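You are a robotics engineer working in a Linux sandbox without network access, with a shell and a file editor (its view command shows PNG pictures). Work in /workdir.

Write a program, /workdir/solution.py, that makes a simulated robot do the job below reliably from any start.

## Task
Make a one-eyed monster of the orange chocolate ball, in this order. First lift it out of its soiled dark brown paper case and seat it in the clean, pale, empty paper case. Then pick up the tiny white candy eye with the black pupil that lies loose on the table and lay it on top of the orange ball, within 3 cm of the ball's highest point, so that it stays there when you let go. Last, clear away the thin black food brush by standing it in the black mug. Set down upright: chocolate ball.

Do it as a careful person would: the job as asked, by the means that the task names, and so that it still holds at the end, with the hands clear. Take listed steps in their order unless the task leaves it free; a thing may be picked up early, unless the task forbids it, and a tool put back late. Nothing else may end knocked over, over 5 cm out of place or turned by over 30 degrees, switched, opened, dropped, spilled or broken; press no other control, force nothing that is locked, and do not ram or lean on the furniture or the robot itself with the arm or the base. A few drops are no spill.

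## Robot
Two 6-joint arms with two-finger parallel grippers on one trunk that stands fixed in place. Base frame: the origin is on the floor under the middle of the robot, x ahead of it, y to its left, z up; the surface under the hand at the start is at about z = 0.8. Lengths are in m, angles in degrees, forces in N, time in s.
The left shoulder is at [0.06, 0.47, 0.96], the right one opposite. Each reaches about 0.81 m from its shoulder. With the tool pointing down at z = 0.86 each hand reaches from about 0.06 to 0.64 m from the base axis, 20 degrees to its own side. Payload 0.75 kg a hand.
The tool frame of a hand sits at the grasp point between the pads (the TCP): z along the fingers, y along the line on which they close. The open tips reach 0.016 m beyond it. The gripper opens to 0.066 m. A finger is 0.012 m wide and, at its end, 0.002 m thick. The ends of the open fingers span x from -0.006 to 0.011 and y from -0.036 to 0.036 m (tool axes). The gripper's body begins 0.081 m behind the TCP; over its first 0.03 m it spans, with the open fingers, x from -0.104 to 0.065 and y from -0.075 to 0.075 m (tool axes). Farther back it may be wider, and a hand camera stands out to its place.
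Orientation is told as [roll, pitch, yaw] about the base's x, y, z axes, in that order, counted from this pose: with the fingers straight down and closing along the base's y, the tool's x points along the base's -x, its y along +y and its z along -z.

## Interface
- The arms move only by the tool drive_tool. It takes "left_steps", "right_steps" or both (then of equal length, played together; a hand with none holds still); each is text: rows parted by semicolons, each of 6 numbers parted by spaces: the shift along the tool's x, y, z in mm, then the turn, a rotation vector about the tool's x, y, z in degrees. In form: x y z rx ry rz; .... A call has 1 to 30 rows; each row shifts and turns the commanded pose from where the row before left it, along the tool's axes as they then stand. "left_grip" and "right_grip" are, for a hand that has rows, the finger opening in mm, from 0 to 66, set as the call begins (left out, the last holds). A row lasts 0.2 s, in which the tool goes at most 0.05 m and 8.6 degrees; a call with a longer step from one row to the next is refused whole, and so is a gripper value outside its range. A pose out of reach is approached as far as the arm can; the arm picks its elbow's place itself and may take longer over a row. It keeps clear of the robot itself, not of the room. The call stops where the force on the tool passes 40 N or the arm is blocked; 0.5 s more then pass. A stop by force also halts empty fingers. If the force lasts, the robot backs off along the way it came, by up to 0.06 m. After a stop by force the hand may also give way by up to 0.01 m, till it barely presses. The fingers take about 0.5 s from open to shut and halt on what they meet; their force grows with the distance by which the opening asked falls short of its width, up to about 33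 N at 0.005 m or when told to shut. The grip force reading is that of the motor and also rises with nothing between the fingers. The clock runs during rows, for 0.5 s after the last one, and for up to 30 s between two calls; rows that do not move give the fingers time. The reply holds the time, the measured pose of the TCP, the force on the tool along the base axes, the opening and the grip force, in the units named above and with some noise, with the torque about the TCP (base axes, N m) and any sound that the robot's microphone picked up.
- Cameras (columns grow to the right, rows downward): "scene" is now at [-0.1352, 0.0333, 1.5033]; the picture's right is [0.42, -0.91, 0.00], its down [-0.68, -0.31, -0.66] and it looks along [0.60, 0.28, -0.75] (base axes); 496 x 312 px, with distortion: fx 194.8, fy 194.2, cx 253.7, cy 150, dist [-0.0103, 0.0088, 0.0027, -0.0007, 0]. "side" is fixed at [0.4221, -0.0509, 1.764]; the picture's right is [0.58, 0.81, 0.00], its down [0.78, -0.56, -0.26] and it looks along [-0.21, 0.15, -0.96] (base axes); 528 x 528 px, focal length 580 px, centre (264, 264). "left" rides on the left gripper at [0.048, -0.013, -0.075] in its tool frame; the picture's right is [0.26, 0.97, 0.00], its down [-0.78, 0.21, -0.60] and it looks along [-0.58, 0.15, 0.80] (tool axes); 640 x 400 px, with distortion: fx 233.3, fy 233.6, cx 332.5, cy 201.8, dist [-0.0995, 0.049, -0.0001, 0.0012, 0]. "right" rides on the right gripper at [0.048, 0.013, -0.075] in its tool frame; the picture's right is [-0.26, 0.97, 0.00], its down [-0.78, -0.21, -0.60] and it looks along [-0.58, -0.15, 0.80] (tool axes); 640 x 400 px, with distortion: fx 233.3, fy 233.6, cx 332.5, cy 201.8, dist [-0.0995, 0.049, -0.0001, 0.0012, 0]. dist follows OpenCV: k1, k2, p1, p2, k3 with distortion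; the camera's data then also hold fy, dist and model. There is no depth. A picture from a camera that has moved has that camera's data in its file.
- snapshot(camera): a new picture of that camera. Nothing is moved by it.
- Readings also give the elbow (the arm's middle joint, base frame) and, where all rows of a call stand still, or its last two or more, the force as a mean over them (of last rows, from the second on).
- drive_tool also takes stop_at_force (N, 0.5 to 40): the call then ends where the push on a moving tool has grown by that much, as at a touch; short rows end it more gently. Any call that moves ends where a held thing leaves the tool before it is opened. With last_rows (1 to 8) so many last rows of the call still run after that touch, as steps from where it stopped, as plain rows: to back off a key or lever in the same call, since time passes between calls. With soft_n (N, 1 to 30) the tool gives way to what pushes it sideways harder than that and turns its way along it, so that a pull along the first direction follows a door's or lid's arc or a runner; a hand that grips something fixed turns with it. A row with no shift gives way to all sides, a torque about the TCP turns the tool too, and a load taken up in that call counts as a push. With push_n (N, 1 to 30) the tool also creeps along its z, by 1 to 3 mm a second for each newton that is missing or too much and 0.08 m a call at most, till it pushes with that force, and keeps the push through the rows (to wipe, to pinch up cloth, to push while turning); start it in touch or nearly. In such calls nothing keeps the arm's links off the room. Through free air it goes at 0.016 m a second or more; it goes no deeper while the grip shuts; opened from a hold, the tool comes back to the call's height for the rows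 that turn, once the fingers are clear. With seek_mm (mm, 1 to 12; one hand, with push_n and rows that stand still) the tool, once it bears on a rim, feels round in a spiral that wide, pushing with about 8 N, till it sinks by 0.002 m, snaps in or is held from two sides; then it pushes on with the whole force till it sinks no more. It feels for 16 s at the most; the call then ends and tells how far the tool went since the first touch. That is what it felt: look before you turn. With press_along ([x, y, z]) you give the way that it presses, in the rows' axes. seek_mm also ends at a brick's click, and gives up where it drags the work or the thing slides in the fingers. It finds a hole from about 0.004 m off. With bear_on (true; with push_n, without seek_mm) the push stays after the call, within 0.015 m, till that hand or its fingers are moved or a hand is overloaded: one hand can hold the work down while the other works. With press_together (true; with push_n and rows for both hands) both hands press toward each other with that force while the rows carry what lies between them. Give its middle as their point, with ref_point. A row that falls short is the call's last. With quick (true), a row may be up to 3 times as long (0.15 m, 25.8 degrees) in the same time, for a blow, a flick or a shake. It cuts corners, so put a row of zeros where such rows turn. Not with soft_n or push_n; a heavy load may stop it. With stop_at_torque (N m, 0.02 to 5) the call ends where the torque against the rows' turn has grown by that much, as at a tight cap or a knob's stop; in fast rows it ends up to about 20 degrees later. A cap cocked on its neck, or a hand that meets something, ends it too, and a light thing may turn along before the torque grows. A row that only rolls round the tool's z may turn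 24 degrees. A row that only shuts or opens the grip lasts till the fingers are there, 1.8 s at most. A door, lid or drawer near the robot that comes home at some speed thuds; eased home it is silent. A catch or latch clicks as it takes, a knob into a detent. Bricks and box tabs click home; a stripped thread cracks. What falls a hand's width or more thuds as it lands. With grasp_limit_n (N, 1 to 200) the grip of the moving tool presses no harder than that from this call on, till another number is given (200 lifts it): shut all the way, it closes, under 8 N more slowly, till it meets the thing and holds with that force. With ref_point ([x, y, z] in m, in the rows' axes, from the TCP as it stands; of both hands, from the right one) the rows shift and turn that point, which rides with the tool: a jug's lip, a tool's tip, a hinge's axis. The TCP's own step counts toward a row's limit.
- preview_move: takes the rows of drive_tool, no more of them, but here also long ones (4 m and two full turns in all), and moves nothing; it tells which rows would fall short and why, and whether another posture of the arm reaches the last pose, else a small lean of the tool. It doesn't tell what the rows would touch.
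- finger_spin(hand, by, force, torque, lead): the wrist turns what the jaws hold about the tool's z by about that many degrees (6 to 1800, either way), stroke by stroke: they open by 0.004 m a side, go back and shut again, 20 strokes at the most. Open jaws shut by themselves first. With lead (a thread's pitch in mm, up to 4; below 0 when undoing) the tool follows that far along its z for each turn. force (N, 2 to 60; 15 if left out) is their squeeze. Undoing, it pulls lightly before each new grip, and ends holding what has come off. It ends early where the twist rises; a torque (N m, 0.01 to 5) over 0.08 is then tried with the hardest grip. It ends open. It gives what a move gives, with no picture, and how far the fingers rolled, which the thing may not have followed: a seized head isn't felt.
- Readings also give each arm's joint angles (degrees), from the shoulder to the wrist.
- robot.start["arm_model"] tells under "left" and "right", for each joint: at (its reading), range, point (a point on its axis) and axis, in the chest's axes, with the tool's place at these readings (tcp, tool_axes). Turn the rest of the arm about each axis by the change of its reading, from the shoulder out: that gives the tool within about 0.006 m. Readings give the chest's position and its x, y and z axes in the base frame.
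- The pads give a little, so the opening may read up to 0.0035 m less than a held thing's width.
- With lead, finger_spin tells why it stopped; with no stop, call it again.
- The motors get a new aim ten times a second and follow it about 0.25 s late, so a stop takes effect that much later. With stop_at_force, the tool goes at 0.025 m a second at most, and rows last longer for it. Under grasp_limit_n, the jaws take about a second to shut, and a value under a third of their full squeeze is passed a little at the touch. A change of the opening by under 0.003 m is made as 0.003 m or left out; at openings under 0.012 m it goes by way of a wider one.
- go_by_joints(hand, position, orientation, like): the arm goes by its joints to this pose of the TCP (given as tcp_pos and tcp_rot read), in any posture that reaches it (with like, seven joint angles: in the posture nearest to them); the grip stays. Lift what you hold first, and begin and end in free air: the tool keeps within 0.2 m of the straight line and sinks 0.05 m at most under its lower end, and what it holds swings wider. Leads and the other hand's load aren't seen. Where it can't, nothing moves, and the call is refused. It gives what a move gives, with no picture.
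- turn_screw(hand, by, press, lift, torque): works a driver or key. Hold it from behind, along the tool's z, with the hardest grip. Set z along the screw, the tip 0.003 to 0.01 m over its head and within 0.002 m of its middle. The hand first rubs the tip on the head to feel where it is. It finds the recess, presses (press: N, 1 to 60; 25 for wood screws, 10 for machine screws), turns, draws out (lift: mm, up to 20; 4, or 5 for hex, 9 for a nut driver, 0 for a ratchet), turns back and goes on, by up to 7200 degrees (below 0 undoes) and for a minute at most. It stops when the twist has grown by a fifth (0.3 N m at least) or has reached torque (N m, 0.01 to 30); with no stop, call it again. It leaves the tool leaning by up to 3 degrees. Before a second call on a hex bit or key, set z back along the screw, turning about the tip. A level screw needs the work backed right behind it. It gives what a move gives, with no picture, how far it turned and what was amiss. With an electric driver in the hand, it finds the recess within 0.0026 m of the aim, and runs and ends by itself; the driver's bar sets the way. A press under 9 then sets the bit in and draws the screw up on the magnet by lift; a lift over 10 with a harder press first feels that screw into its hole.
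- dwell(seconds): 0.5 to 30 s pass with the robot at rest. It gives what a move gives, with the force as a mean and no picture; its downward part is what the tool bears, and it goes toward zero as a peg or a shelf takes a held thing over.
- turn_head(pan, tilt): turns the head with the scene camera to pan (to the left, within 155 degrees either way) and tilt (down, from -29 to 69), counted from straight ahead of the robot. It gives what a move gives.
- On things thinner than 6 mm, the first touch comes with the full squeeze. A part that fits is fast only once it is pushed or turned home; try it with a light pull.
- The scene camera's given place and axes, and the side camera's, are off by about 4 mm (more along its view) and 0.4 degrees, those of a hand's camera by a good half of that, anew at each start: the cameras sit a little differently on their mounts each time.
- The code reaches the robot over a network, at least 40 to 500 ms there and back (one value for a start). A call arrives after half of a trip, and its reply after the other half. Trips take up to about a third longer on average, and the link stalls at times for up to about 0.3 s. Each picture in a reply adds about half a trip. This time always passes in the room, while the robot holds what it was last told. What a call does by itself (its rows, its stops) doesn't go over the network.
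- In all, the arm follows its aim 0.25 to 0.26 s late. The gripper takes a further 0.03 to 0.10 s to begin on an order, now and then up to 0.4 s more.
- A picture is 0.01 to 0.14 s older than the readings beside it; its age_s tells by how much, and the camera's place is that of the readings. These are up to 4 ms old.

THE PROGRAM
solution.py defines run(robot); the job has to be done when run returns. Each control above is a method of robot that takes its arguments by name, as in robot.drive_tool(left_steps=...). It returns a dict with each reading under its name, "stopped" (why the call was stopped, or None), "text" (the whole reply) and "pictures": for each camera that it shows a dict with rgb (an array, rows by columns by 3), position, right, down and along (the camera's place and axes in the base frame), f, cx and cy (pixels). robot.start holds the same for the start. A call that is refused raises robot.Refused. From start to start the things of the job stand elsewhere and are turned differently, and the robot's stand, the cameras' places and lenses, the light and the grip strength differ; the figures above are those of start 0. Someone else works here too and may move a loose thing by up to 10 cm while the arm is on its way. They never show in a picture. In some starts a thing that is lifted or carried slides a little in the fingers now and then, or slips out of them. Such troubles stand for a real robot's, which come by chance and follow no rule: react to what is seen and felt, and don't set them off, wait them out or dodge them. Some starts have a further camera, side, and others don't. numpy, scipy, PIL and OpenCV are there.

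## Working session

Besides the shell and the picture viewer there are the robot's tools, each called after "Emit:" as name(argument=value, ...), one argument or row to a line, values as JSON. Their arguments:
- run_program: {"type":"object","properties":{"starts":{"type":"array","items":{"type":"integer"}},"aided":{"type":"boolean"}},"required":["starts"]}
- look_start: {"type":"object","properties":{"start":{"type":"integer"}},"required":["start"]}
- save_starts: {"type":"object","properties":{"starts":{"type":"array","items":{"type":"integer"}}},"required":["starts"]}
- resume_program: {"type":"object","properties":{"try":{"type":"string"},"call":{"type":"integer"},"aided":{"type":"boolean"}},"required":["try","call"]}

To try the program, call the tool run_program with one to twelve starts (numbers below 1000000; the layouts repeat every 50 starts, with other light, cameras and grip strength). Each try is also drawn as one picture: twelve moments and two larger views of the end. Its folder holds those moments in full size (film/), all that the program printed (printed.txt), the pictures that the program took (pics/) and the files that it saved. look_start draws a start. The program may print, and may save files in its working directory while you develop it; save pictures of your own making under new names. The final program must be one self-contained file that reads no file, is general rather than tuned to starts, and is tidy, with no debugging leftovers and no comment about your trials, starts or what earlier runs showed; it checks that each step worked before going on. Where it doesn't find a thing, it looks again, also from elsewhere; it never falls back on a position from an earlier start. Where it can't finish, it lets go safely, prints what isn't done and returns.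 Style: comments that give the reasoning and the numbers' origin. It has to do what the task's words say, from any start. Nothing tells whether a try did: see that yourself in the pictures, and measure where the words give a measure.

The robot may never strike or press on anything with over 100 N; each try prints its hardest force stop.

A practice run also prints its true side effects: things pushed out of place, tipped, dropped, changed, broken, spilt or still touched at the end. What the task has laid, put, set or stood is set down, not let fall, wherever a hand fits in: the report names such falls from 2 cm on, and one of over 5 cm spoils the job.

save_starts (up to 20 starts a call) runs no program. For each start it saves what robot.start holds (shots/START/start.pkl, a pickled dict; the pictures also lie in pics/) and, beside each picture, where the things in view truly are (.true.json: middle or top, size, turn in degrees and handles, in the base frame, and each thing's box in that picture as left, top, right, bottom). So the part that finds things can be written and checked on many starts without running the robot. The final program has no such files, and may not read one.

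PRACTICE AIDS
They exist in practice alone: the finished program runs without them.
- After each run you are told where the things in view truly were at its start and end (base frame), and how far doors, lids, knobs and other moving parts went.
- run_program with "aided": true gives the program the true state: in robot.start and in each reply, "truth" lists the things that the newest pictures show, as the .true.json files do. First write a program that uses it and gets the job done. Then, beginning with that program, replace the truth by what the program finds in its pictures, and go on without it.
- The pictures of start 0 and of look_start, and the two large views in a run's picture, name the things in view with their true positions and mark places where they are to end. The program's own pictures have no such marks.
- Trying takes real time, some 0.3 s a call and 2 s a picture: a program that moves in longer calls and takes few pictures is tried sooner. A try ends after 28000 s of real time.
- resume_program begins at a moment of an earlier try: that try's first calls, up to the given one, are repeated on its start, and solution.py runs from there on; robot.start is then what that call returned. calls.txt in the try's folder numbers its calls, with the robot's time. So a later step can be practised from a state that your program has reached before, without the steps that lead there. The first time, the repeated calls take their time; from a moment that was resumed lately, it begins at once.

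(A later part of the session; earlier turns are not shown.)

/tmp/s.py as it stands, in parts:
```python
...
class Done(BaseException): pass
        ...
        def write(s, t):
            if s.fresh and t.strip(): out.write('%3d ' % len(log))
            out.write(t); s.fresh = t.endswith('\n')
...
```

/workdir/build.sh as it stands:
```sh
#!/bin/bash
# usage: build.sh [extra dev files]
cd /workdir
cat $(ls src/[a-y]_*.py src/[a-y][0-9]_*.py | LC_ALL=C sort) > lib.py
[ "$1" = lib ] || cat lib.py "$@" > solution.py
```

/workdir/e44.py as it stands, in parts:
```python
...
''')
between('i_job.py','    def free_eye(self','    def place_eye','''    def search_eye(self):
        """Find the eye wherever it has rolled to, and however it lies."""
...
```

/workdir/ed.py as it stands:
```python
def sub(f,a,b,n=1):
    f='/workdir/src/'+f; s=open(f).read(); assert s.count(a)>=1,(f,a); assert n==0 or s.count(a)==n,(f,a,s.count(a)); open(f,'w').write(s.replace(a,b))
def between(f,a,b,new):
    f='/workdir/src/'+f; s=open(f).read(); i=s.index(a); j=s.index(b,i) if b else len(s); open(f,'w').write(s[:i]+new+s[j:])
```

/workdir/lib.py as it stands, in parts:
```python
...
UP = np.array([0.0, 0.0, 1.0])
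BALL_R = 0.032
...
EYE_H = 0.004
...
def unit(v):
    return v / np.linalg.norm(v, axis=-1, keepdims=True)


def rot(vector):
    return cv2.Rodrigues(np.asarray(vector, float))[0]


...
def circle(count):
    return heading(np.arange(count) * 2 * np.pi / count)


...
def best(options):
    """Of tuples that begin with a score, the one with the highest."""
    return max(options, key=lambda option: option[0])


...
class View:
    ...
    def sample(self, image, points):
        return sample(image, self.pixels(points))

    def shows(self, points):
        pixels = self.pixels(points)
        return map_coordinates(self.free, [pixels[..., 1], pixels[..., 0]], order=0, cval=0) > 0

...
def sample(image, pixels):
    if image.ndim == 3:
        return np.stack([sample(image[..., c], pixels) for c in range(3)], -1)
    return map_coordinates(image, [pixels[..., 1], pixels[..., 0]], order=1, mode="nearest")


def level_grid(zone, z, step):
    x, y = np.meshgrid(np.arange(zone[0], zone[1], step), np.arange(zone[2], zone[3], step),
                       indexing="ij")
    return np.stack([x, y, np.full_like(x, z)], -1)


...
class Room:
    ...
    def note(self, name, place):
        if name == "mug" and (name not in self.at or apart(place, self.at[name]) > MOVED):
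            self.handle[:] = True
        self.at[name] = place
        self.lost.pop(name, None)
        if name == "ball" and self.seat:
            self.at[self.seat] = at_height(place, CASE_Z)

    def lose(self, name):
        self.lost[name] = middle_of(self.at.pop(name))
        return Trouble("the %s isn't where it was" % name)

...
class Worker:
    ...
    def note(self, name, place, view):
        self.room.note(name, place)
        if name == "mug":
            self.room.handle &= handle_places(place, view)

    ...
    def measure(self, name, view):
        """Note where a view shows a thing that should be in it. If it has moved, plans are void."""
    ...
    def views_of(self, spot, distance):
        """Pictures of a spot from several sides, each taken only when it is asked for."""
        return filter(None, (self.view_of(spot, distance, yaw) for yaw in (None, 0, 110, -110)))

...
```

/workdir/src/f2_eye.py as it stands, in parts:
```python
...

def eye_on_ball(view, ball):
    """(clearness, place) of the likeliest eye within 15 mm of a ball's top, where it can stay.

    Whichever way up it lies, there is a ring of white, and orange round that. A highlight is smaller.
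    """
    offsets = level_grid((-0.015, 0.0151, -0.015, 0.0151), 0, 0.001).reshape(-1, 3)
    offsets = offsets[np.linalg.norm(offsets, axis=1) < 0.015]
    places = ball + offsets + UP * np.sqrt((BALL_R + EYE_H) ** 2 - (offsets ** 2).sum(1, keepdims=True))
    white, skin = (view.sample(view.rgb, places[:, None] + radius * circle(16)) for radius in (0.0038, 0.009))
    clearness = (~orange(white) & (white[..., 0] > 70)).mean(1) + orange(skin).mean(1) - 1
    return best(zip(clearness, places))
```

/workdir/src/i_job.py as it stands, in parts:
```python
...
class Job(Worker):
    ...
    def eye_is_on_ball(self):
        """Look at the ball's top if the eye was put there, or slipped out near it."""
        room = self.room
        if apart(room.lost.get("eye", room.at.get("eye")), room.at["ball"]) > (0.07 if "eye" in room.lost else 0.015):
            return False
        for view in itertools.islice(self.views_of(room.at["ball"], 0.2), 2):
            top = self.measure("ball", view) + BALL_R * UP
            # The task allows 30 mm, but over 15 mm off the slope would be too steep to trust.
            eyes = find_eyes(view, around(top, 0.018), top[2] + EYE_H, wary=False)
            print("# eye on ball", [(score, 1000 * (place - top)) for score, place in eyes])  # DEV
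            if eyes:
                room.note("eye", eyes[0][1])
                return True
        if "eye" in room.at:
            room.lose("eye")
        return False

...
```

```bash
cd /workdir && cat src/h_work.py src/z_dev.py x3.py t56.py
```

```text
# ---------------------------------------------------------------- moving, looking and holding

# Fingertip poses of the left hand (x, y, z, yaw, lean in degrees) from which its camera covers
# its half of the zone; the right hand's are mirrored. They differ enough to tell the joints'
# errors apart, and keep 65 mm above the mug, since the arm isn't calibrated yet.
SURVEY = [(0.30, 0.35, 1.00, 0, -12), (0.28, 0.15, 0.99, -20, -15), (0.35, 0.15, 1.00, 5, -6),
          (0.41, 0.21, 0.98, -20, 0), (0.42, 0.13, 0.97, -50, 25), (0.36, 0.27, 0.96, 10, 25),
          (0.46, 0.35, 0.97, -65, 5)]
PARK = (0.30, 0.45, 1.05, 0, 0)
MIRROR_Y = 0.05     # the middle of the things

CASES = ("clean case", "soiled case")
FINDERS = {"mug": find_mugs, "ball": find_balls, "clean case": find_cases, "eye": find_eyes,
           "brush": find_brushes}

# What a hand holds, and the pose and the openings (held, in m, and open, in mm) of its grasp.
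Hold = collections.namedtuple("Hold", "arm name place tip tool width mm")


def agreed(sights):
    """Of (score, place, view), the group on one spot with the highest sum, the clearest last.

    What merely looks like a thing from one side isn't seen there from the others.
    """
    groups = [[sight for sight in sights if apart(middle_of(sight[1]), middle_of(place)) < MOVED]
              for _, place, _ in sights]
    group = max(groups, key=lambda group: sum(sight[0] for sight in group), default=[])
    return sorted(group, key=lambda sight: sight[0])


def posture(arm, x, y, z, yaw, lean):
    return arm.joints(np.array([x, MIRROR_Y + arm.sign * (y - MIRROR_Y), z]),
                      attitude(np.radians(arm.sign * yaw), np.radians(lean)))


class Worker:
    """Both arms and the head, with what they know of the room."""

    def __init__(self, robot):
        self.robot, self.room, self.hold, self.troubled = robot, Room(), None, False
        self.arms = [Arm(robot, "right"), Arm(robot, "left")]
        self.head_shift = np.zeros(3)       # the head camera's true place less its stated one

    # ------------------------------------------------------------ getting about

    def travel(self, arm, goal):
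        """Go by the joints, 35 mm a row, with the arm raised at the shoulder no more than needed."""
        points = np.vstack([hand_points(arm.opening), arm.load])

        def gap(q):
            return self.room.clearance(*arm.pose(q), points)

        def raised(q, height):
            tip = arm.pose(q)[0]
            return q - np.eye(6)[1] * max(height - tip[2], 0) / apart(tip, arm.chain.shoulder)

        if gap(goal) < -0.005:
            raise Trouble("there is no room for the %s hand" % arm.side)
        # Off the table, and out of a case or the mug, the only way is up.
        (tip, tool), lift = arm.pose(), [arm.q]
        while len(lift) < 16 and (gap(lift[-1]) < 0 or arm.pose(lift[-1])[0][2] < TABLE + 0.018):
            lift.append(arm.line(tip + 0.01 * len(lift) * UP, tool, 1)[-1])
        start = lift[-1]
        enough = min(0.02, gap(start), gap(goal)) - 0.002
        # A load is kept low, so that a slip is a short fall; else the way leads over anything.
        lowest = min(arm.pose(start)[0][2], arm.pose(goal)[0][2]) if self.hold else SAFE_Z
        for height in np.arange(lowest, 1.2, 0.012):
            marks = np.array([start] + [raised(q, height) for q in np.linspace(start, goal, 7)] + [goal])
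            gone = np.r_[0, np.cumsum(np.abs(np.diff(marks, axis=0) * LEVERS).max(1))]
            stops = np.linspace(0, gone[-1], int(gone[-1] / 0.035) + 2)[1:]
            path = np.column_stack([np.interp(stops, gone, joint) for joint in marks.T])
            if all(arm.leeway(q) > -np.radians(3.5) and gap(q) >= enough for q in path):
                return arm.follow(lift[1:] + list(path))
        raise Trouble("the %s arm finds no free way" % arm.side)

    def park(self, arm):
        if np.abs(posture(arm, *PARK) - arm.q).max() > np.radians(5):
            self.travel(arm, posture(arm, *PARK))

    def hover(self, arm, tip, tool):
        """Bring one hand to a pose in free air, with the other out of its way."""
        self.park(self.arms[arm is self.arms[0]])
        goal = arm.joints(tip, tool)
        if goal is None:
            raise Trouble("the %s arm doesn't reach" % arm.side)
        self.travel(arm, goal)

    # ------------------------------------------------------------ looking

    def survey(self):
        """Calibrate on a round of pictures of the table, and find the things in them."""
        room, views = self.room, []
        for arm in self.arms:
            arm.jump(posture(arm, *PARK))
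        for arm in self.arms:
            own = []
            for pose in SURVEY:
                self.travel(arm, posture(arm, *pose))
                own.append(arm.look())
            self.park(arm)
            calibrate_mount(arm, own)
            views += own
        left = calibrate_joints(self.arms, views)
        print("# cal", left)  # DEV
        self.robot.turn_head(pan=5, tilt=52)
        head = self.head_view()
        room.front, room.seat = table_front(head), "soiled case"
        for name in FINDERS:
            room.lost[name] = np.array([0.36, MIRROR_Y, TABLE])
            for _, place, view in agreed([(*sight, view) for view in views for sight in self.find(name, view)]):
                self.note(name, place, view)
            print("# found", name, 1000 * room.at.get(name, UP).ravel())  # DEV
        room.knots = [place for view in views for _, place in find_blots(view)]
        shifts = [room.at[name] - place for name in ("ball", "clean case", "mug") if name in room.at
                  for _, place in self.find(name, head, around(room.at[name], 0.03))[:1]]
        self.head_shift = np.median(shifts, 0) * [1, 1, 0] if shifts else np.zeros(3)
        print("# head", 1000 * np.array(shifts).ravel(), room.front)  # DEV

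    def find(self, name, view, zone=ZONE):
        """A finder's sights, less those beyond the table's edge and those on other things."""
        others = {"mug": (), "eye": ("mug", "ball") + CASES}.get(name, ("mug",))
        return [(score, place) for score, place in FINDERS[name](view, zone)
                if middle_of(place)[0] > self.room.front - 0.012
                and not self.room.covers(middle_of(place), view, others)]

    def note(self, name, place, view):
        self.room.note(name, place)
        if name == "mug":
            self.room.handle &= handle_places(place, view)

    def head_view(self):
        view = View(self.robot.snapshot(camera="scene")["pictures"]["scene"])
        view.place += self.head_shift
        for arm in self.arms:
            arm.mask_links(view)
        return view

    def sight(self, name, view):
        """Where a view shows a thing that may have been moved by 10 cm, or None."""
        before = self.room.at[name]
        places = [place for _, place in self.find(name, view, around(middle_of(before), 0.14))]
        if name == "eye" and not places:
            places = [place for _, place in find_eyes(view, around(before, MOVED), wary=False)]
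        print("# sight", name, [1000 * (place - before).ravel() for place in places])  # DEV
        # A part of the brush doesn't always tell which end is which.
        either_way = places + [place[::-1] for place in places if name == "brush"]
        return ([place for place in either_way if apart(place, before) < MOVED] + places + [None])[0]

    def measure(self, name, view):
        """Note where a view shows a thing that should be in it. If it has moved, plans are void."""
        before, place = self.room.at[name], self.sight(name, view)
        if place is None:
            raise self.room.lose(name)
        self.note(name, place, view)
        if apart(place, before) > MOVED:
            raise Trouble("the %s has moved" % name)
        return place

    def watch_mug(self):
        """The mug is tall enough to be in a hand's way, so the head checks on it where it can."""
        view, mug = self.head_view(), self.room.at["mug"]
        place, contrast = self.sight("mug", view), mug_contrast(view, mug)
        print("# mug contrast", contrast)  # DEV
        # In place its foot has a contrast of 0.7 or more, 40 mm off one of 0.5 or less.
        if contrast < 0.55 or (place is not None and 2 * MOVED < apart(place, mug) and not contrast > 0.7):
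            self.room.note("mug", mug if place is None else place)
            raise self.room.lose("mug")

    def view_of(self, spot, distance=0.25, yaw=None):
        """A picture with a spot in the band that the fingers leave free, 7 degrees off their line.

        It is taken from about that yaw, else from the side of a shoulder; None if no hand can.
        """
        options = []
        for arm, lean, turn in itertools.product([self.hold.arm] if self.hold else self.arms,
                                                 (10, 25, 40), (0, -30, 30)):
            facing = arm.bearing(spot) if yaw is None else np.radians(yaw)
            tool = attitude(facing + np.radians(turn), np.radians(lean))
            tip = spot - tool @ (distance * np.array([-0.12, 0, 0.99]) + arm.lens_place)
            merit = self.room.merit(arm, [(tip, tool)], np.vstack([hand_points(0.066), arm.load]))
            options.append((merit - lean / 100 - abs(turn) / 500 - apart(tip, arm.pose()[0]) / 3,
                            arm, tip, tool))
        merit, arm, tip, tool = best(options)
        if merit < -5:
            return None
        self.hover(arm, tip, tool)
        return arm.look()

    def views_of(self, spot, distance):
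        """Pictures of a spot from several sides, each taken only when it is asked for."""
        return filter(None, (self.view_of(spot, distance, yaw) for yaw in (None, 0, 110, -110)))

    def scan(self, hint):
        """Pictures of a place, and then outward from it over all of the zone."""
        yield from self.views_of(hint, 0.22)
        # The free band covers 0.12 by 0.3 m of the table; each place comes into several pictures.
        spots = level_grid(np.add(ZONE, [0.04, 0, 0.06, 0]), hint[2], 0.08)[:, ::2].reshape(-1, 3)
        yield from filter(None, map(self.view_of, sorted(spots, key=lambda spot: apart(spot, hint))))

    def search(self, name):
        for view in self.scan(at_height(self.room.lost[name], MUG_Z if name == "mug" else TABLE)):
            for score, place in self.find(name, view):
                print("# search", name, score, 1000 * place.ravel())  # DEV
                return self.note(name, place, view)
        raise Missing("the %s is nowhere to be seen" % name)

    # ------------------------------------------------------------ holding

    def pick_up(self, arm, name, newtons, widths, load):
        """Shut the open jaws on a thing; load is its outline, from the tips in tool axes."""
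        mm = arm.mm
        arm.grip(0, newtons)
        print("# grip", name, arm.opening, arm.squeeze)  # DEV
        if not widths[0] < arm.opening < widths[1]:
            arm.grip(mm)
            arm.rise(0.045)
            raise self.room.lose(name)
        self.hold = Hold(arm, name, self.room.at.pop(name), *arm.pose(), arm.opening, mm)
        arm.load = load

    def still_held(self):
        return self.hold.arm.opening > 0.6 * self.hold.width

    def check_hold(self):
        if not self.still_held():
            raise Trouble("the %s has slipped out" % self.hold.name)

    def let_go(self, place):
        """Open the jaws, note where the thing should now be, and draw the hand back."""
        hold, arm = self.hold, self.hold.arm
        arm.grip(hold.mm)
        if arm.opening < hold.mm / 1000 - 0.0018:
            # The gripper may leave out a change of under 3 mm. A firmer grip makes the change larger.
            arm.grip(0, arm.squeeze + 8)
            arm.grip(hold.mm)
        if arm.opening < hold.mm / 1000 - 0.0018:
            raise Trouble("the fingers don't open")
        self.hold, arm.load = None, np.empty((0, 3))
        if place is not None:
            self.room.note(hold.name, place)
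        arm.rise(0.045)

    def put_back(self):
        """Set the held thing down where it was taken, or next to there if that place is taken."""
        hold, arm = self.hold, self.hold.arm
        points = np.vstack([hand_points(hold.mm / 1000), arm.load])
        points = points[(hold.tip + points @ hold.tool.T)[:, 2] > TABLE + 0.012]
        own = [name for name in self.room.on_spot(hold.place) if "case" in name and hold.name == "ball"]
        for shift in np.vstack([np.zeros(3), 0.05 * circle(8), 0.09 * circle(12)]):
            tip = hold.tip + shift
            poses = [(tip, hold.tool), (tip + 0.045 * UP, hold.tool)]
            on_table = np.min(hold.place[..., 0]) + shift[0] > self.room.front + 0.02 * shift.any()
            if on_table and self.room.merit(arm, poses, points, () if shift.any() else own) > -5:
                break
        if apart(arm.pose()[0], tip) > 0.005:
            # Up first: the load may be down in a case that is no longer counted on.
            arm.rise(max(tip[2] + 0.045 - arm.pose()[0][2], 0))
            self.hover(arm, tip + 0.045 * UP, hold.tool)
        self.check_hold()
        arm.lower(tip + 0.004 * UP, hold.tool, 0.016)    # it may have slid down in the fingers
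        self.let_go(hold.place + shift)

    def recover(self):
        """After trouble: put back what is held, and get both hands clear."""
        if self.hold:
            arm = self.hold.arm
            arm.send([arm.aim] * 3)     # time for the jaws to shut if they are empty
            if self.still_held():
                self.put_back()
            else:
                name, tip = self.hold.name, arm.pose()[0]
                # The hand has gone on by some 50 mm since the thing fell.
                back = self.hold.tip - tip
                self.room.lost[name] = tip + back * 0.05 / max(np.linalg.norm(back), 0.05)
                self.let_go(None)
        for arm in self.arms:
            if arm.pose()[0][2] < TABLE + 0.04:
                arm.rise(0.045)
            self.park(arm)
            arm.jump(posture(arm, *PARK))




RESUME = None
EXP = None
JOBS = []
_init = Worker.__init__
def _init2(self, robot):
    _init(self, robot); JOBS.append(self)
Worker.__init__ = _init2
class Done(BaseException): pass
_run = run
def run(robot):
    import pickle, traceback, sys
    log, old, start = [], [], robot.start
    if RESUME:
        start, old = pickle.load(open('/workdir/runs/%s/log.pkl' % RESUME[0], 'rb'))
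        old = old[:RESUME[1]]
    class W:
        Refused = robot.Refused
        def __getattr__(s, name):
            def call(**kw):
                if len(log) < len(old):
                    assert old[len(log)][0] == name, (len(log), name, old[len(log)][0])
                    log.append(old[len(log)]); return log[-1][2]
                if EXP and len(log) == len(old) and JOBS:
                    EXP(JOBS.pop()); raise Done
                try:
                    r = getattr(robot, name)(**kw)
                except robot.Refused as e:
                    log.append((name, kw, e.args)); raise
                log.append((name, kw, r)); return r
            return call
    W.start = start
    np.set_printoptions(precision=2, suppress=True, linewidth=200)
    class Out:
        fresh = True
        def write(s, t):
            if s.fresh and t.strip(): out.write('%3d ' % len(log))
            out.write(t); s.fresh = t.endswith('\n')
        def flush(s): pass
    out = open('out.txt', 'w'); so = sys.stdout; sys.stdout = Out()
    try:
        _run(W())
    except Done:
        pass
    finally:
        sys.stdout = so; out.close()
        pickle.dump((start, log), open('log.pkl', 'wb'))
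        print(''.join(l for l in open('out.txt') if l[4:5] != '#')[-700:])


# test hook: the first DROPS carries let the eye fall on purpose
_carry = Job.carry_low
def _drop(self, arm, tip, tool):
    k = self.__dict__.setdefault('drops', 0)
    if k >= 4:
        return _carry(self, arm, tip, tool)
    self.drops += 1
    rng = np.random.default_rng(int(abs(tip[0] * 1e6)) + k)
    way = unit(at_height(arm.pose()[0] - tip, 0)) @ rot(UP * rng.uniform(-0.6, 0.6))
    self.hover(arm, tip + rng.uniform(0.02, 0.06) * way + 0.004 * UP, tool)
    arm.grip(24); arm.grip(0)
    raise Trouble('TEST drop')
Job.carry_low = _drop
from t54 import *
from hv import hand_views
F=[];T=[];ims=[];lab=[]
for v in itertools.chain(fallen2(),fallen(),hand_views()):
    if 'chocolate bomb' not in v.truth or 'candy eye' not in v.truth: continue
    b=np.array(v.truth['chocolate bomb']['centre'])
    if b[0]>0.6 or b[2]>0.84 or not 0.15<np.linalg.norm(b-v.place)<0.25 or not v.shows((b+BALL_R*UP)[None])[0]: continue
    bs=find_balls(v,around(b,0.02))
    if not bs: continue
    top=bs[0][1]+BALL_R*UP; on=v.truth['candy eye']['centre'][2]>0.86 and apart(np.array(v.truth['candy eye']['centre']),b)<0.02
    s,p=eye_on_ball(v,bs[0][1]); c=v.pixels(top); r=v.f*0.04/np.linalg.norm(top-v.place)
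    (T if on else F).append((s,cv2.getRectSubPix(v.rgb,(int(2*r),int(2*r)),tuple(map(float,c))).astype(np.uint8)))
F.sort(key=lambda f:-f[0]); T.sort(key=lambda f:f[0]); print(np.array([f[0] for f in F[:12]]),np.array([f[0] for f in T]))
mont([f[1] for f in F[:6]+T[:6]],'pics/a.png',6,labels=['%.2f'%f[0] for f in F[:6]+T[:6]],size=(170,170))
```

```bash
cd /workdir && cat src/d_arm.py src/e_cal.py
```

```text
# ---------------------------------------------------------------- one arm

JOINTS = [0, 1, 3, 4, 5, 6]     # the third of the seven readings is a joint that this arm lacks
LEVERS = np.array([0.6, 0.6, 0.45, 0.2, 0.2, 0.08])     # roughly, from each joint to the tips
# A joint starts to move when its aim lies this far below or above it. The shoulder carries the
# arm, so its band shifts and widens with the wrist's reach, by SAG for each metre.
BAND = np.radians([[-0.12, 0.0, -0.8, -0.1, -0.25, -0.15], [0.12, 0.4, 0.05, 0.1, 0.2, 0.15]])
SAG = np.radians([[0, -5.5, 0, 0, 0, 0], [0, -1.35, 0, 0, 0, 0]])
# The share of a miss that goes into a band. It is small since each move also scatters by 0.2 degrees.
LEARNING = np.array([0.1, 0.25, 0.25, 0.1, 0.2, 0.1])


def finger_corners(opening, depths):
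    """For each finger, the corners of its cross sections at these depths behind the tips."""
    return np.array([[[x, side * (opening / 2 + y), -d] for d in depths
                      for x in (TIP_HALF + FLARE_NEAR * d, -TIP_HALF - FLARE_FAR * d)
                      for y in (0.0, TIP_THICK + FLARE_OUT * d)] for side in (-1, 1)])


class Chain:
    """The arm's kinematics, from the robot's own model. Its last three axes meet in the wrist."""

    def __init__(self, model, chest):
        self.limits = np.radians(model["range"])[JOINTS]
        self.points = np.array(model["point"])[JOINTS] + chest
        self.axes = unit(np.array(model["axis"])[JOINTS])
        self.tool = rot(rotvec(np.transpose(model["tool_axes"])))
        self.tcp = np.array(model["tcp"]) + chest
        # Restate the model for all joints at zero.
        self.tcp, self.tool, self.points, self.axes = self.walk(-np.radians(model["at"])[JOINTS])
        self.shoulder = self.points[1]
        self.upper = self.points[2] - self.shoulder
        self.fore = self.points[4] - self.points[2]
        self.wrist = self.tool.T @ (self.points[4] - self.tcp)
        self.straight = angle_about(self.axes[2], self.fore, self.upper)

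    def walk(self, q):
        turn, shift, points, axes = np.eye(3), np.zeros(3), [], []
        for point, axis, angle in zip(self.points, self.axes, q):
            points.append(turn @ point + shift)
            axes.append(turn @ axis)
            turn = turn @ rot(axis * angle)
            shift = points[-1] - turn @ point
        return turn @ self.tcp + shift, turn @ self.tool, np.array(points), np.array(axes)

    def pose(self, q):
        return self.walk(q)[:2]

    def jacobian(self, q):
        tcp, _, points, axes = self.walk(q)
        return np.vstack([np.cross(axes, tcp - points).T, axes.T])

    def solve(self, tcp, tool):
        """Joint angles with the elbow up and the wrist bent down, or None out of reach."""
        a = self.axes
        reach = tcp + tool @ self.wrist - self.shoulder
        upper, fore = np.linalg.norm(self.upper), np.linalg.norm(self.fore)
        bend = (reach @ reach - upper ** 2 - fore ** 2) / (2 * upper * fore)
        if abs(bend) > 1:
            return None
        q = np.zeros(6)
        q[0] = angle_about(a[0], np.cross(a[1], UP), reach)
        q[2] = self.straight + np.arccos(bend)
        q[1] = angle_about(a[1], self.upper + rot(a[2] * q[2]) @ self.fore,
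                           rot(-a[0] * q[0]) @ reach)
        rest = (rot(a[0] * q[0]) @ rot(a[1] * q[1]) @ rot(a[2] * q[2])).T @ tool @ self.tool.T
        q[4] = np.arccos(np.clip(a[3] @ rest @ a[5] * np.sign(a[3] @ a[5]), -1, 1))
        q[3] = angle_about(a[3], rot(a[4] * q[4]) @ a[5], rest @ a[5])
        q[5] = angle_about(a[5], a[4], (rot(a[3] * q[3]) @ rot(a[4] * q[4])).T @ rest @ a[4])
        return q


class Arm:
    """One arm with its camera. Joint angles here are readings; poses are calibrated ones."""

    def __init__(self, robot, side):
        self.robot, self.side = robot, side
        self.sign = 1 if side == "left" else -1
        start = robot.start
        self.chain = Chain(start["arm_model"][side], np.array(start["chest position"]))
        self.offsets = np.zeros(6)      # true joint angles less their readings
        self.tip = TIP.copy()           # the fingertips' true place on the wrist
        self.learnt = np.zeros((2, 6))  # what free moves have shown about the friction bands
        self.take(start)
        self.aim = self.q.copy()
        self.mm = FULL_OPEN             # the opening last asked for
        self.load = np.empty((0, 3))    # points of what it holds, from the tips in tool axes
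        view = View(start["pictures"][side])
        tcp, tool = self.chain.pose(self.q)
        self.lens_place = tool.T @ (view.place - tcp) - TIP     # the camera, seen from the tips
        self.lens_axes = rot(rotvec(tool.T @ view.axes))

    def take(self, reply):
        """Note a reply's readings. The TCP is read finer than the joints, so it refines them."""
        q = np.radians(reply[self.side + "_joint angles"])[JOINTS]
        roll, pitch, yaw = np.radians(reply[self.side + "_tcp_rot"])
        tool = rot(UP * yaw) @ rot([0, pitch, 0]) @ rot([roll, 0, 0]) @ attitude(0, 0)
        tcp, rough = self.chain.pose(q)
        miss = np.r_[reply[self.side + "_tcp_pos"] - tcp, rotvec(tool @ rough.T)]
        # Weights are one over the readings' steps: 0.1 mm, 0.1 degrees.
        weight = np.repeat([1e4, 573.0], 3)
        rows = np.vstack([self.chain.jacobian(q) * weight[:, None], np.eye(6) * 573.0])
        self.q = q + np.linalg.lstsq(rows, np.r_[miss * weight, np.zeros(6)], rcond=None)[0]
        self.opening = reply[self.side + "_opening"]
        self.squeeze = reply[self.side + "_finger_force"]

    def pose(self, q=None):
        tcp, tool = self.chain.pose((self.q if q is None else q) + self.offsets)
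        return tcp + tool @ self.tip, tool

    def joints(self, tip, tool):
        """Readings at which the fingertips have this pose, or None if the arm can't take it well."""
        q = self.chain.solve(tip - tool @ self.tip, tool)
        if q is None:
            return None
        q = q - self.offsets
        return q if self.leeway(q) > 0 else None

    def leeway(self, q):
        """How far the joints are from their stops and from a stretched elbow or a straight wrist.

        4 degrees are kept in hand at the stops for the friction bands; near the two singular
        postures small steps of the tool would take large ones of the joints.
        """
        limits = self.chain.limits
        return min((q - limits[:, 0]).min() - np.radians(4), (limits[:, 1] - q).min() - np.radians(4),
                   q[2] - self.chain.straight - np.radians(14), q[4] - np.radians(12))

    def bearing(self, point):
        """The yaw at which the hand points away from its shoulder."""
        return np.arctan2(*(point - self.chain.shoulder)[1::-1])

    # ------------------------------------------------------------ motion

    def jump(self, q):
        """Go through free air by the joints. This also tells where the aim is after a stop."""
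        tcp, tool = self.chain.pose(q)
        turn = tool @ attitude(0, 0).T
        angles = [np.arctan2(turn[2, 1], turn[2, 2]), -np.arcsin(turn[2, 0]),
                  np.arctan2(turn[1, 0], turn[0, 0])]
        self.take(self.robot.go_by_joints(
            hand=self.side, position=tcp.tolist(), orientation=np.degrees(angles).tolist(),
            like=np.degrees(np.insert(q, 2, 0.0)).tolist()))
        self.aim = q.copy()

    def send(self, aims, **options):
        """Play joint aims as rows of drive_tool, which allows 30 rows of 50 mm and 8.6 degrees."""
        rows, aim = [], self.aim
        tcp, tool = self.chain.pose(aim)
        for goal in aims:
            end, end_tool = self.chain.pose(goal)
            parts = int(max(np.linalg.norm(end - tcp) / 0.045,
                            np.linalg.norm(rotvec(tool.T @ end_tool)) / np.radians(7.8))) + 1
            for q in np.linspace(aim, goal, parts + 1)[1:]:
                end, end_tool = self.chain.pose(q)
                row = np.r_[tool.T @ (end - tcp) * 1000, np.degrees(rotvec(tool.T @ end_tool))]
                rows.append((" ".join("%.4f" % value for value in row), q))
                tcp, tool = end, end_tool
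            aim = goal
        for first in range(0, len(rows), 30):
            part = rows[first:first + 30]
            reply = self.robot.drive_tool(
                **{self.side + "_steps": "; ".join(text for text, _ in part)}, **options)
            self.take(reply)
            self.aim = part[-1][1].copy()
            if reply["stopped"]:
                self.aim = self.q.copy()
                raise Trouble("the %s arm was stopped: %s" % (self.side, reply["stopped"]))

    def band(self, q):
        return BAND + SAG * apart(self.chain.walk(q)[2][4], self.chain.shoulder) + self.learnt

    def follow(self, path, free=True):
        """Go along joint waypoints, one a row, with each joint's aim led by its friction band.

        With free false the hand may touch something, so nothing is learnt about the bands.
        """
        last, lead, aims = self.q, self.aim - self.q, []
        way = np.zeros(6, int)
        for q in path:
            # A step that moves the tips by under 0.5 mm isn't worth crossing a band for.
            moving = np.abs(q - last) * LEVERS > 0.0005
            way = np.where(moving, np.sign(q - last), way).astype(int)
            lead = np.choose(way + 1, [self.band(q)[0], lead, self.band(q)[1]])
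            if not aims:
                aims.append(last + lead)    # take up the slack first, so that all start together
            last = np.where(moving, q, last)
            aims.append(last + lead)
        self.send(aims + aims[-1:] * 2)     # two still rows let the joints come to rest
        if free:
            miss = np.clip(last - self.q, -np.radians(1), np.radians(1))
            self.learnt += LEARNING * miss * [way < 0, way > 0]

    def line(self, tip, tool, step):
        """Joint waypoints for a straight move of the fingertips, step apart."""
        here, now = self.pose()
        turn = rotvec(tool @ now.T)
        count = int(max(np.linalg.norm(tip - here) / step, np.linalg.norm(turn) / np.radians(6))) + 1
        path = []
        for part in np.arange(1, count + 1) / count:
            turned = rot(turn * part) @ now
            q = self.chain.solve(here + (tip - here) * part - turned @ self.tip, turned)
            if q is None or self.leeway(q - self.offsets) < -np.radians(3.5):
                raise Trouble("the %s arm can't go straight there" % self.side)
            path.append(q - self.offsets)
        return path

    def slide(self, tip, tool=None, step=0.012, within=None, free=True):
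        """Move straight; with within, correct until the fingertips are that near."""
        tool = self.pose()[1] if tool is None else tool
        self.follow(self.line(tip, tool, step), free)
        for _ in range(3 if within else 0):
            if np.linalg.norm(self.pose()[0] - tip) < within:
                break
            self.follow(self.line(tip, tool, step), free)

    def lower(self, tip, tool, past=0.012):
        """Go down to 4 mm above tip, then 2 mm at a time to past below it; True if held up before.

        With its joints on their bands' edges the hand follows such a step to 0.5 mm, so a lag of
        2 mm is a touch, of 2 to 3 N. Higher up than expected, it may be slack and has to be greater.
        """
        self.slide(tip + 0.004 * UP, tool, step=0.004, free=False)
        aim, lag = None, 0.0
        for _ in range(16):
            here, now = self.pose()
            step = min(here[2] - tip[2] + past, 0.002)
            if step < 0.0005:
                break
            change = self.line(here - step * UP, now, 1)[-1] - self.q
            if aim is None:     # the joints that do most of the work have their slack taken up
                edges = self.q + self.band(self.q)
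                aim = np.where(np.abs(change) * LEVERS < step / 2, self.aim, np.where(
                    change > 0, np.maximum(self.aim, edges[1]), np.minimum(self.aim, edges[0])))
            aim = aim + change
            self.send([aim] * 3)
            z = self.pose()[0][2]
            lag = 0.0 if here[2] - z > 0.7 * step else lag + step - max(here[2] - z, 0)
            print("# touch", 1000 * (self.pose()[0] - tip), 1000 * lag)  # DEV
            if here[2] - z < step / 2 and lag > 0.0018 + np.clip(z - tip[2] - 0.001, 0, 0.003):
                # Ease off to 1 mm: else the fingers would drag, or sink when they let go.
                self.send([aim - change * (lag - 0.001) / step] * 2)
                return True
        return False

    def rise(self, height):
        """Go straight up, slowly and without learning: the fingers may be touching something."""
        self.slide(self.pose()[0] + height * UP, step=0.006, free=False)

    def grip(self, mm, newtons=200):
        """Set the opening, and wait until the jaws stand still."""
        self.mm = mm
        self.send([self.aim] * 4, **{self.side + "_grip": mm, "grasp_limit_n": newtons})
        for _ in range(5):
            before = self.opening
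            if abs(before - mm / 1000) < 0.001:
                break
            self.send([self.aim] * 2)
            if abs(self.opening - before) < 0.0003:
                break

    # ------------------------------------------------------------ the hand camera

    def mount(self, view, q):
        tip, tool = self.pose(q)
        view.place, view.axes = tip + tool @ self.lens_place, tool @ self.lens_axes

    def look(self):
        view = View(self.robot.snapshot(camera=self.side)["pictures"][self.side])
        view.arm, view.q, view.opening = self, self.q.copy(), self.opening
        self.mount(view, self.q)
        self.mask_fingers(view)
        return view

    def mask_links(self, view):
        """Blank out the arm in the head's picture: its links are 60 mm thick, its hand 110 mm."""
        _, shoulder, elbow, _, wrist, _ = self.chain.walk(self.q + self.offsets)[2]
        tip, tool = self.pose()
        for first, last, radius in ((shoulder, elbow, 0.03), (elbow, wrist, 0.03),
                                    (wrist, tip - 0.05 * tool[:, 2], 0.055)):
            for point in np.linspace(first, last, 14):
                view.hide(point, radius)

    def mask_fingers(self, view):
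        """Blank out the fingers, as far back as the camera sees them."""
        tip, tool = self.pose(view.q)
        view.free[:] = 1
        for corners in finger_corners(view.opening, (0.0, 0.08)):
            edges = np.linspace(corners[:, None], corners[None], 9).reshape(-1, 3)
            pixels = np.clip(view.pixels(tip + edges @ tool.T), -2000, 2000)
            cv2.fillConvexPoly(view.free, cv2.convexHull(pixels.astype(np.int32)), 0)
        view.free = cv2.erode(view.free, disc(4))


# ---------------------------------------------------------------- calibration

def finger_outline(opening):
    """Points on the three edges that outline each fingertip, their directions and a point inside."""
    points, along, inside = [], [], []
    for side in (-1, 1):
        near = np.array([TIP_HALF, side * (opening / 2 + 0.00015), 0.0])
        far = near * [-1, 1, 1]
        edges = ((near, far - near, np.linspace(0.3, 0.7, 4)),
                 (far, 0.03 * np.array([-FLARE_FAR, side * FLARE_IN, -1]), np.linspace(0.15, 0.9, 10)),
                 (near + [0, side * TIP_THICK, 0], 0.02 * np.array([FLARE_NEAR, side * FLARE_OUT, -1]),
                  np.linspace(0.2, 0.9, 10)))
        for first, direction, parts in edges:
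            points += [first + direction * part for part in parts]
            along += [direction * 0.01] * len(parts)
            inside += [[0.002, side * (opening / 2 + 0.0015), -0.01]] * len(parts)
    return np.array(points), np.array(along), np.array(inside)


def calibrate_mount(arm, views):
    """Fit the camera's place on the hand to the outline of the black fingers in its pictures."""
    place, axes = arm.lens_place, arm.lens_axes
    spread = np.repeat([0.002, np.radians(0.2)], 3)     # the mount's stated error

    def seen(view, points, x):
        view.place, view.axes = place + x[:3] * spread[:3], rot(x[3:] * spread[3:]) @ axes
        return view.pixels(points)

    x = np.zeros(6)
    for reach in (18, 9, 5, 3):     # px; 18 covers three times the stated error
        found = []
        for view in views:
            points, along, inside = finger_outline(view.opening)
            pixels = seen(view, points, x)
            across = unit((seen(view, points + along, x) - pixels) @ [[0, 1], [-1, 0]])
            across *= np.sign(((pixels - seen(view, inside, x)) * across).sum(1))[:, None]
            steps = np.arange(-reach - 3, reach + 3.1, 0.25)
            profiles = sample(view.rgb[..., 0], pixels[:, None] + across[:, None] * steps[:, None])
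            # The edge is a rise out of black within 5 px; only bright backgrounds count.
            rise = (profiles[:, 20:] - profiles[:, :-20]) * (profiles[:, :-20] < 75)
            edge = steps[0] + 0.25 * half_way(profiles[..., None], rise.argmax(1), 20)
            good = rise.max(1) > 80
            found.append((view, points[good], (pixels + across * edge[:, None])[good], across[good]))

        def misses(x):
            return np.concatenate([0.3 * x] + [((seen(view, points, x) - pixels) * across).sum(1)
                                               for view, points, pixels, across in found])

        x = least_squares(misses, x, loss="soft_l1", f_scale=0.3).x
    fitting = np.sum(np.abs(misses(x)[6:]) < 0.7)
    if fitting < 40:
        raise Trouble("the %s fingertips don't show clearly in their camera" % arm.side)
    arm.lens_place, arm.lens_axes = place + x[:3] * spread[:3], rot(x[3:] * spread[3:]) @ axes
    for view in views:
        arm.mount(view, view.q)
        arm.mask_fingers(view)


def table_matches(views, step, reach):
    """Spots of the table's pattern that two views share: (view, its ray, other view, its ray).

    The views are compared as seen from above, where they differ by little more than a shift
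    of up to reach. Rays are in the cameras' own axes.
    """
    grid = level_grid((0.2, 0.76, -0.5, 0.6), TABLE, step)
    half, reach = 12, int(reach / step)
    plans = []
    for view in views:
        plan, valid = view.plan(np.log(view.grey), grid)
        ray = grid - view.place
        valid &= np.hypot(ray[..., 0], ray[..., 1]) < -1.7 * ray[..., 2]    # steeper than 30 degrees
        pattern = (blur(plan, 1.0, valid) - blur(plan, 5.0, valid)) * valid     # without the shadows
        plans.append((pattern, cv2.erode(valid.astype(np.uint8), np.ones((2 * half + 1,) * 2),
                                         borderValue=0)))
    matches = []
    for i, (pattern, valid) in enumerate(plans):
        corners = cv2.goodFeaturesToTrack(pattern, 120, 0.002, half, mask=valid, blockSize=9)
        for j, (other, other_valid) in enumerate(plans[:i] if corners is not None else []):
            other = np.pad(other, reach)
            pairs = []
            for c, r in corners[:, 0].astype(int):
                if not other_valid[r, c]:
                    continue
                fit = cv2.matchTemplate(other[r - half:r + half + 2 * reach + 1,
                                              c - half:c + half + 2 * reach + 1],
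                                        pattern[r - half:r + half + 1, c - half:c + half + 1],
                                        cv2.TM_CCOEFF_NORMED)
                _, best, _, (u, v) = cv2.minMaxLoc(fit)
                if best < 0.75 or not (0 < u < 2 * reach and 0 < v < 2 * reach):
                    continue
                # A parabola through the peak gives the fraction of a cell.
                shift = [k - reach + (a - b) / (2 * (a + b - 2 * best) - 1e-9) for k, a, b in
                         ((v, fit[v - 1, u], fit[v + 1, u]), (u, fit[v, u - 1], fit[v, u + 1]))]
                pairs.append([grid[r, c], grid[r, c] + np.r_[shift, 0] * step])
            matches += [(i, (a - views[i].place) @ views[i].axes, j,
                         (b - views[j].place) @ views[j].axes) for a, b in pairs]
    return [np.array(column) for column in zip(*matches)]


def calibrate_joints(arms, views):
    """Find the joints' offsets at which all views agree on where the table's pattern lies.

    Returns the median disagreement that is left.
    """
    # What to expect: the wrists carry most of the stated 2 to 6 degrees, the tips some millimetres.
    spread = np.r_[np.radians([1, 1, 1, 3, 3, 3]), [0.002] * 3]

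    def adopt(x):
        for arm, values in zip(arms, x.reshape(-1, 9) * spread):
            arm.offsets, arm.tip = values[:6], TIP + values[6:]
        for view in views:
            view.arm.mount(view, view.q)

    def spots(index, rays):
        places = np.array([view.place for view in views])[index]
        rays = np.einsum("nij,nj->ni", np.array([view.axes for view in views])[index], rays)
        return places[:, :2] + rays[:, :2] * (TABLE - places[:, 2:]) / rays[:, 2:]

    x = np.concatenate([np.r_[arm.offsets, arm.tip - TIP] / spread for arm in arms])
    # Six degrees at 0.4 m shift the pattern by 40 mm. Things that stand up from the table give
    # false matches, which the tightening loss leaves out.
    for step, reach, scales in ((0.002, 0.05, (8, 3, 1.5)), (0.002, 0.016, (2, 1)),
                                (0.001, 0.005, (0.5,))):
        matches = table_matches(views, step, reach)
        if not matches or len(matches[0]) < 60:
            raise Trouble("the hand cameras share too little of the table's pattern")

        def misses(x):
            adopt(x)
            return 1000 * (spots(*matches[:2]) - spots(*matches[2:]))

        for scale in scales:
            for _ in range(3):
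                weight = 1 / np.sqrt(scale ** 2 + (misses(x) ** 2).sum(1, keepdims=True))
                weight *= weight * scale
                x = least_squares(lambda x: np.r_[x, (misses(x) * weight).ravel()], x, max_nfev=4).x
        left = np.median(np.linalg.norm(misses(x), axis=1)) / 1000
    return left
```

```bash
cd /workdir && cat src/f1_ball.py | head -40 && cat t54.py hv.py | head -60 && cat ev.py sm.py
```

```text
# ---------------------------------------------------------------- finding the ball

def orange(rgb, share=0.47):
    """The ball's colour: the wood has over half as much green as red, and twice this much blue."""
    red, green, blue = np.moveaxis(rgb, -1, 0)
    return (green < share * red) & (blue < 0.16 * red) & (red > 70)


def fit_ball(view, way):
    """Fit a sphere to the outline near where way (from the camera) puts it.

    Returns the corrected way and the share of the whole outline that was seen and fits.
    """
    turns = np.linspace(0, 2 * np.pi, 120, endpoint=False)
    for slack in (0.3, 0.12, 0.05):
        axis, size = unit(way), np.arcsin(min(BALL_R / np.linalg.norm(way), 0.7))
        first = unit(np.cross(axis, view.axes[:, 1]))
        out = np.outer(np.cos(turns), first) + np.outer(np.sin(turns), np.cross(axis, first))
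        reach = slack * size * view.f + 5       # px; an edge is up to 5 px wide
        angles = size + np.arange(-reach, reach, 0.25) / view.f
        points = view.place + np.cos(angles)[:, None] * axis + np.sin(angles)[:, None] * out[:, None]
        profiles = view.sample(view.rgb, points)
        redness = profiles @ [1.0, -1.0, -1.0]
        drop = (redness[:, :-20] - redness[:, 20:]) * orange(profiles[:, :-20])
        starts = drop.argmax(1)
        edges = angles[0] + 0.25 * half_way(profiles, starts, 20) / view.f
        rays = np.cos(edges)[:, None] * axis + np.sin(edges)[:, None] * out
        rays = rays[(drop.max(1) > 25) & view.shows(view.place + rays)]
        if len(rays) < 20:
            return way, 0.0

        def misses(way):
            size = np.arcsin(min(BALL_R / np.linalg.norm(way), 0.7))
            return (np.arccos(np.clip(rays @ unit(way), -1, 1)) - size) * view.f

        way = least_squares(misses, way, loss="cauchy", f_scale=0.5, x_scale=0.001).x
    return way, np.sum(np.abs(misses(way)) < 0.8) / len(turns)


def ball_guesses(view):
from t46 import *
import itertools
def fallen2():
    for v in pickle.load(open('fallen2.pkl','rb')):
        v.rgb=v.rgb.astype(np.float32); v.grey=v.rgb[...,0]+v.rgb[...,1]+10; v.tag='%s_%s:%d'%(v.run[1:3],v.run[9:],v.n); yield v
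def room_of(v):
    r=Room(); T=v.truth; c=lambda n:np.array(T[n]['centre'])
    b=c('chocolate bomb'); r.at={'ball':b,'clean case':at_height(b,CASE_Z),'soiled case':at_height(c('soiled paper case'),CASE_Z)}; return r
if __name__=='__main__':
  F={(k,w):[] for k in 'db' for w in (0,1)}; T=[]
  for v in itertools.chain(fallen2(),fallen()):
    r=room_of(v); row={}
    if r.at["ball"][0]>0.6 or r.at["soiled case"][0]>0.6: continue
    for k,w in F:
        best=0
        for case in ('clean case','soiled case'):
            z=around(r.at[case],0.06)
            for s,p in (find_dots(v,z,TABLE+EYE_H,PUPIL_R,w) if k=='d' else find_backs(v,z,TABLE+EYE_H,w)):
                if apart(p,r.at[case])>0.06: continue
                if apart(p,v.eye)<0.007: row[k,w]=(round(float(s),2),bool(r.shows(p,v)))
                elif r.shows(p,v): best=max(best,s)
        F[k,w].append(best)
    if row: print(v.tag,int(v.tilt),row)
  for k,a in F.items(): print(k,len(a),np.sort(a)[::-1][[0,1,2,4,8,16,32,64]].round(2))
from offl import *
from allv import mug_axis
import copy
def hand_views():
    for v in pickle.load(open('/workdir/handviews.pkl','rb')):
        v=copy.copy(v); v.rgb=v.rgb.astype(np.float32); v.grey=v.rgb[...,0]+v.rgb[...,1]+10; v.tag='%s_%s:%d'%(v.run[1:3],v.run[9:],v.n); yield v
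# ev.py RUN [a b]: eye story, merged from the truth and the program's prints
import sys,pickle,re,numpy as np
d='runs/'+sys.argv[1]; a=int(sys.argv[2]) if len(sys.argv)>2 else 0; b=int(sys.argv[3]) if len(sys.argv)>3 else 9999
start,log=pickle.load(open(d+'/log.pkl','rb')); T={}; L=[]; last={}
for n,(name,kw,r) in enumerate([('s',{},start)]+log):
    if not isinstance(r,dict): continue
    T.update({t["name"]:t for t in r.get("truth",[]) if t["centre"][0]<0.7})
    for k,s in (('candy eye','EYE'),('paper case','CASE'),('soiled paper case','SOILED'),('food brush','BRUSH')):
        if k in T:
            if T[k]['centre'][0]>0.7: continue
            c=np.r_[np.array(T[k]['centre'])*1000,T[k]['tilt']]
            if k in last and (np.abs(c-last[k])[:3].max()>3 or abs(c[3]-last[k][3])>25):
                L.append((n,'%s %s'%(s,c.astype(int).tolist())+(' d%s'%[int(np.linalg.norm(c[:2]-1000*np.array(T[j]['centre'][:2]))) for j in ('paper case','soiled paper case')] if s=='EYE' else ''))); last[k]=c
            last.setdefault(k,c)
for l in open(d+'/out.txt'):
    l=re.sub(r'np.float\d+|array|[(),]','',l.strip()); l=re.sub(r'(\.\d\d)\d+',r'\1',re.sub(r'\s+',' ',l)); l=re.sub(r'(\d\d)\.\d*',r'\1',l)
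    if re.search(r'Trouble|Giving|search eye \[\d|sight eye|grip eye|plan eye|eye on|eye miss'+('|blots \[\d' if len(sys.argv)>4 else ''),l): L.append((int(l.split()[0]),l.split(' ',1)[1].replace('# ','')[:70]))
print(' | '.join('%d %s'%x for x in sorted(L,key=lambda x:x[0]) if a<=x[0]<=b))
# sm.py BATCH : compact verdicts from the logged truth
import sys,glob,pickle,re,numpy as np
for d in sorted(glob.glob('runs/%s_start*'%sys.argv[1]),key=lambda d:int(d.split('start')[1])):
    start,log=pickle.load(open(d+'/log.pkl','rb')); T={}; holds=[]; t0=None
    for name,kw,r in [('s',{},start)]+log:
        if not isinstance(r,dict): continue
        T.update({t["name"]:t for t in r.get("truth",[]) if t["centre"][0]<0.7})
        g=kw.get('left_grip',kw.get('right_grip'))
        if g==0 and t0 is None: t0=r['t']
        elif g and t0: holds.append(round(r['t']-t0)); t0=None
    out=open(d+'/out.txt').read(); s=''
    if 'chocolate bomb' in T:
        c=lambda n:np.array(T[n]['centre'])*1000
        s='ball %.0f tilt %.0f eye %.0f z%.0f tilt %.0f brush z%.0f'%(np.linalg.norm((c('chocolate bomb')-c('paper case'))[:2]),T['chocolate bomb']['tilt'],np.linalg.norm((c('chocolate bomb')-c('candy eye'))[:2]),c('candy eye')[2],T['candy eye']['tilt'],c('food brush')[2])
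    print(d[9:],s,'holds',holds,'slide',[m for m in re.findall(r'in hand \[\s*\S+\s+\S+\s+([-\d.]+)',out)],'order',re.findall(r'plan brush \w+ \S+ (\S+)',out),'dark',[x[:4] for x in re.findall(r'in mug (\S+)',out)])
```

View /workdir/pics/a.png

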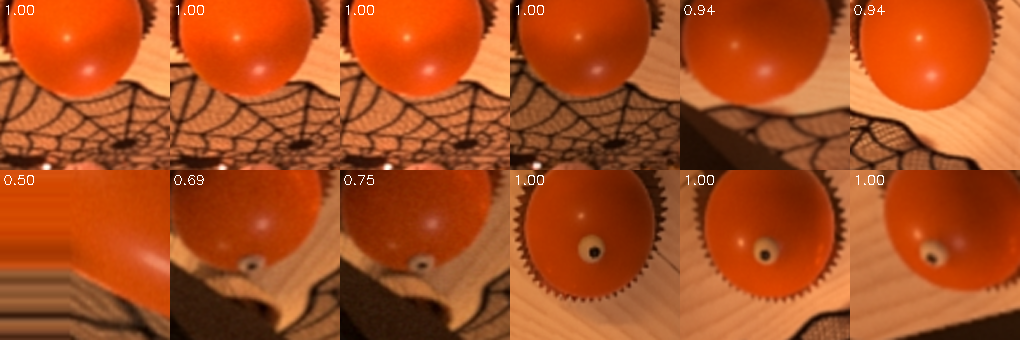

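```bash
cd /workdir && cat > e45.py <<'EOF'
from ed import *
s=open('src/f2_eye.py').read()
i=s.index('def eye_on_ball')
s=s[:i]+'''def eye_on_ball(view, ball):
    """(clearness, place) of the likeliest eye within 15 mm of a ball's top, where it can stay.

    Whichever way up it lies, it has a ring of white, with a share of green to red that is higher
    by 0.25 to 0.4 than the orange round it. A highlight is smaller, and adds 0.1 at the most.
    """
    offsets = level_grid((-0.015, 0.0151, -0.015, 0.0151), 0, 0.001).reshape(-1, 3)
    offsets = offsets[np.linalg.norm(offsets, axis=1) < 0.015]
    places = ball + offsets + UP * np.sqrt((BALL_R + EYE_H) ** 2 - (offsets ** 2).sum(1, keepdims=True))
    share = (view.rgb[..., 1] + 5) / (view.rgb[..., 0] + 5)
    white, skin = (view.sample(share, places[:, None] + radius * circle(16)) for radius in (0.0038, 0.009))
    clearness = np.percentile(white, 20, axis=1) - np.percentile(skin, 60, axis=1)
    return best(zip(clearness * view.shows(places), places))


'''
open('src/f2_eye.py','w').write(s)
EOF
python e45.py && ./build.sh lib && timeout 500 python -W ignore t56.py
```

```text
[0.08 0.07 0.06 0.06 0.06 0.05 0.05 0.05 0.05 0.05 0.05 0.04] [0.07 0.16 0.22 0.25 0.25 0.26 0.27 0.27 0.28 0.28 0.28 0.28 0.29 0.29 0.31]
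```

```bash
cd /workdir && cat > e46.py <<'EOF'
from ed import *
s=open('src/f2_eye.py').read()
i=s.index('def eye_on_ball')
s=s[:i]+'''def eye_on_ball(view, ball):
    """(clearness, place) of the likeliest eye up to 40 degrees, or 25 mm, from a ball's top.

    Whichever way up it lies, it has a ring of white, with a share of green to red that is higher
    by 0.15 to 0.3 than the orange round it. A highlight is smaller, and adds under 0.1.
    """
    slopes = level_grid((-0.7, 0.71, -0.7, 0.71), 0, 0.028).reshape(-1, 3)
    axes = np.array([rot(slope) for slope in slopes if np.linalg.norm(slope) < 0.7])
    places, rims = ball + (BALL_R + EYE_H) * axes[..., 2], circle(16) @ axes.transpose(0, 2, 1)
    share = (view.rgb[..., 1] + 5) / (view.rgb[..., 0] + 5)
    white, skin = (view.sample(share, places[:, None] + radius * rims) for radius in (0.0038, 0.009))
    clearness = np.percentile(white, 20, axis=1) - np.percentile(skin, 60, axis=1)
    facing = (unit(view.place - places) * axes[..., 2]).sum(1) > 0.4
    return best(zip(clearness * facing * view.shows(places), places))


'''
open('src/f2_eye.py','w').write(s)
between('i_job.py','        for view in itertools.islice(self.views_of(room.at["ball"], 0.2), 2):','        if "eye" in room.at:\n            room.lose("eye")','''        for view in itertools.islice(self.views_of(room.at["ball"], 0.2), 3):
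            clearness, place = eye_on_ball(view, self.measure("ball", view))
            print("# eye on ball", clearness, 1000 * (place - room.at["ball"]))  # DEV
            if clearness > 0.13:
                room.note("eye", place)
                return True
''')
EOF
cat ed.py; python e46.py && ./build.sh lib && timeout 500 python -W ignore t56.py; grep -n "def eye_is_on_ball" -A18 src/i_job.py
```

```text
def sub(f,a,b,n=1):
    f='/workdir/src/'+f; s=open(f).read(); assert s.count(a)>=1,(f,a); assert n==0 or s.count(a)==n,(f,a,s.count(a)); open(f,'w').write(s.replace(a,b))
def between(f,a,b,new):
    f='/workdir/src/'+f; s=open(f).read(); i=s.index(a); j=s.index(b,i) if b else len(s); open(f,'w').write(s[:i]+new+s[j:])
[0.2  0.07 0.05 0.05 0.05 0.05 0.05 0.05 0.05 0.05 0.05 0.05] [0.04 0.17 0.21 0.24 0.25 0.26 0.27 0.27 0.28 0.28 0.28 0.29 0.3  0.31 0.31]
303:    def eye_is_on_ball(self):
304-        """Look at the ball's top if the eye was put there, or slipped out near it."""
305-        room = self.room
306-        if apart(room.lost.get("eye", room.at.get("eye")), room.at["ball"]) > (0.07 if "eye" in room.lost else 0.015):
307-            return False
308-        for view in itertools.islice(self.views_of(room.at["ball"], 0.2), 3):
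309-            clearness, place = eye_on_ball(view, self.measure("ball", view))
310-            print("# eye on ball", clearness, 1000 * (place - room.at["ball"]))  # DEV
311-            if clearness > 0.13:
312-                room.note("eye", place)
313-                return True
314-        if "eye" in room.at:
315-            room.lose("eye")
316-        return False
317-
318-    # ------------------------------------------------------------ the brush
319-
320-    def plan_standing(self, arm, ends, mug):
321-        """(merit, tip, tool) at which a brush, given by its ends in the hand, stands in the mug."""
```

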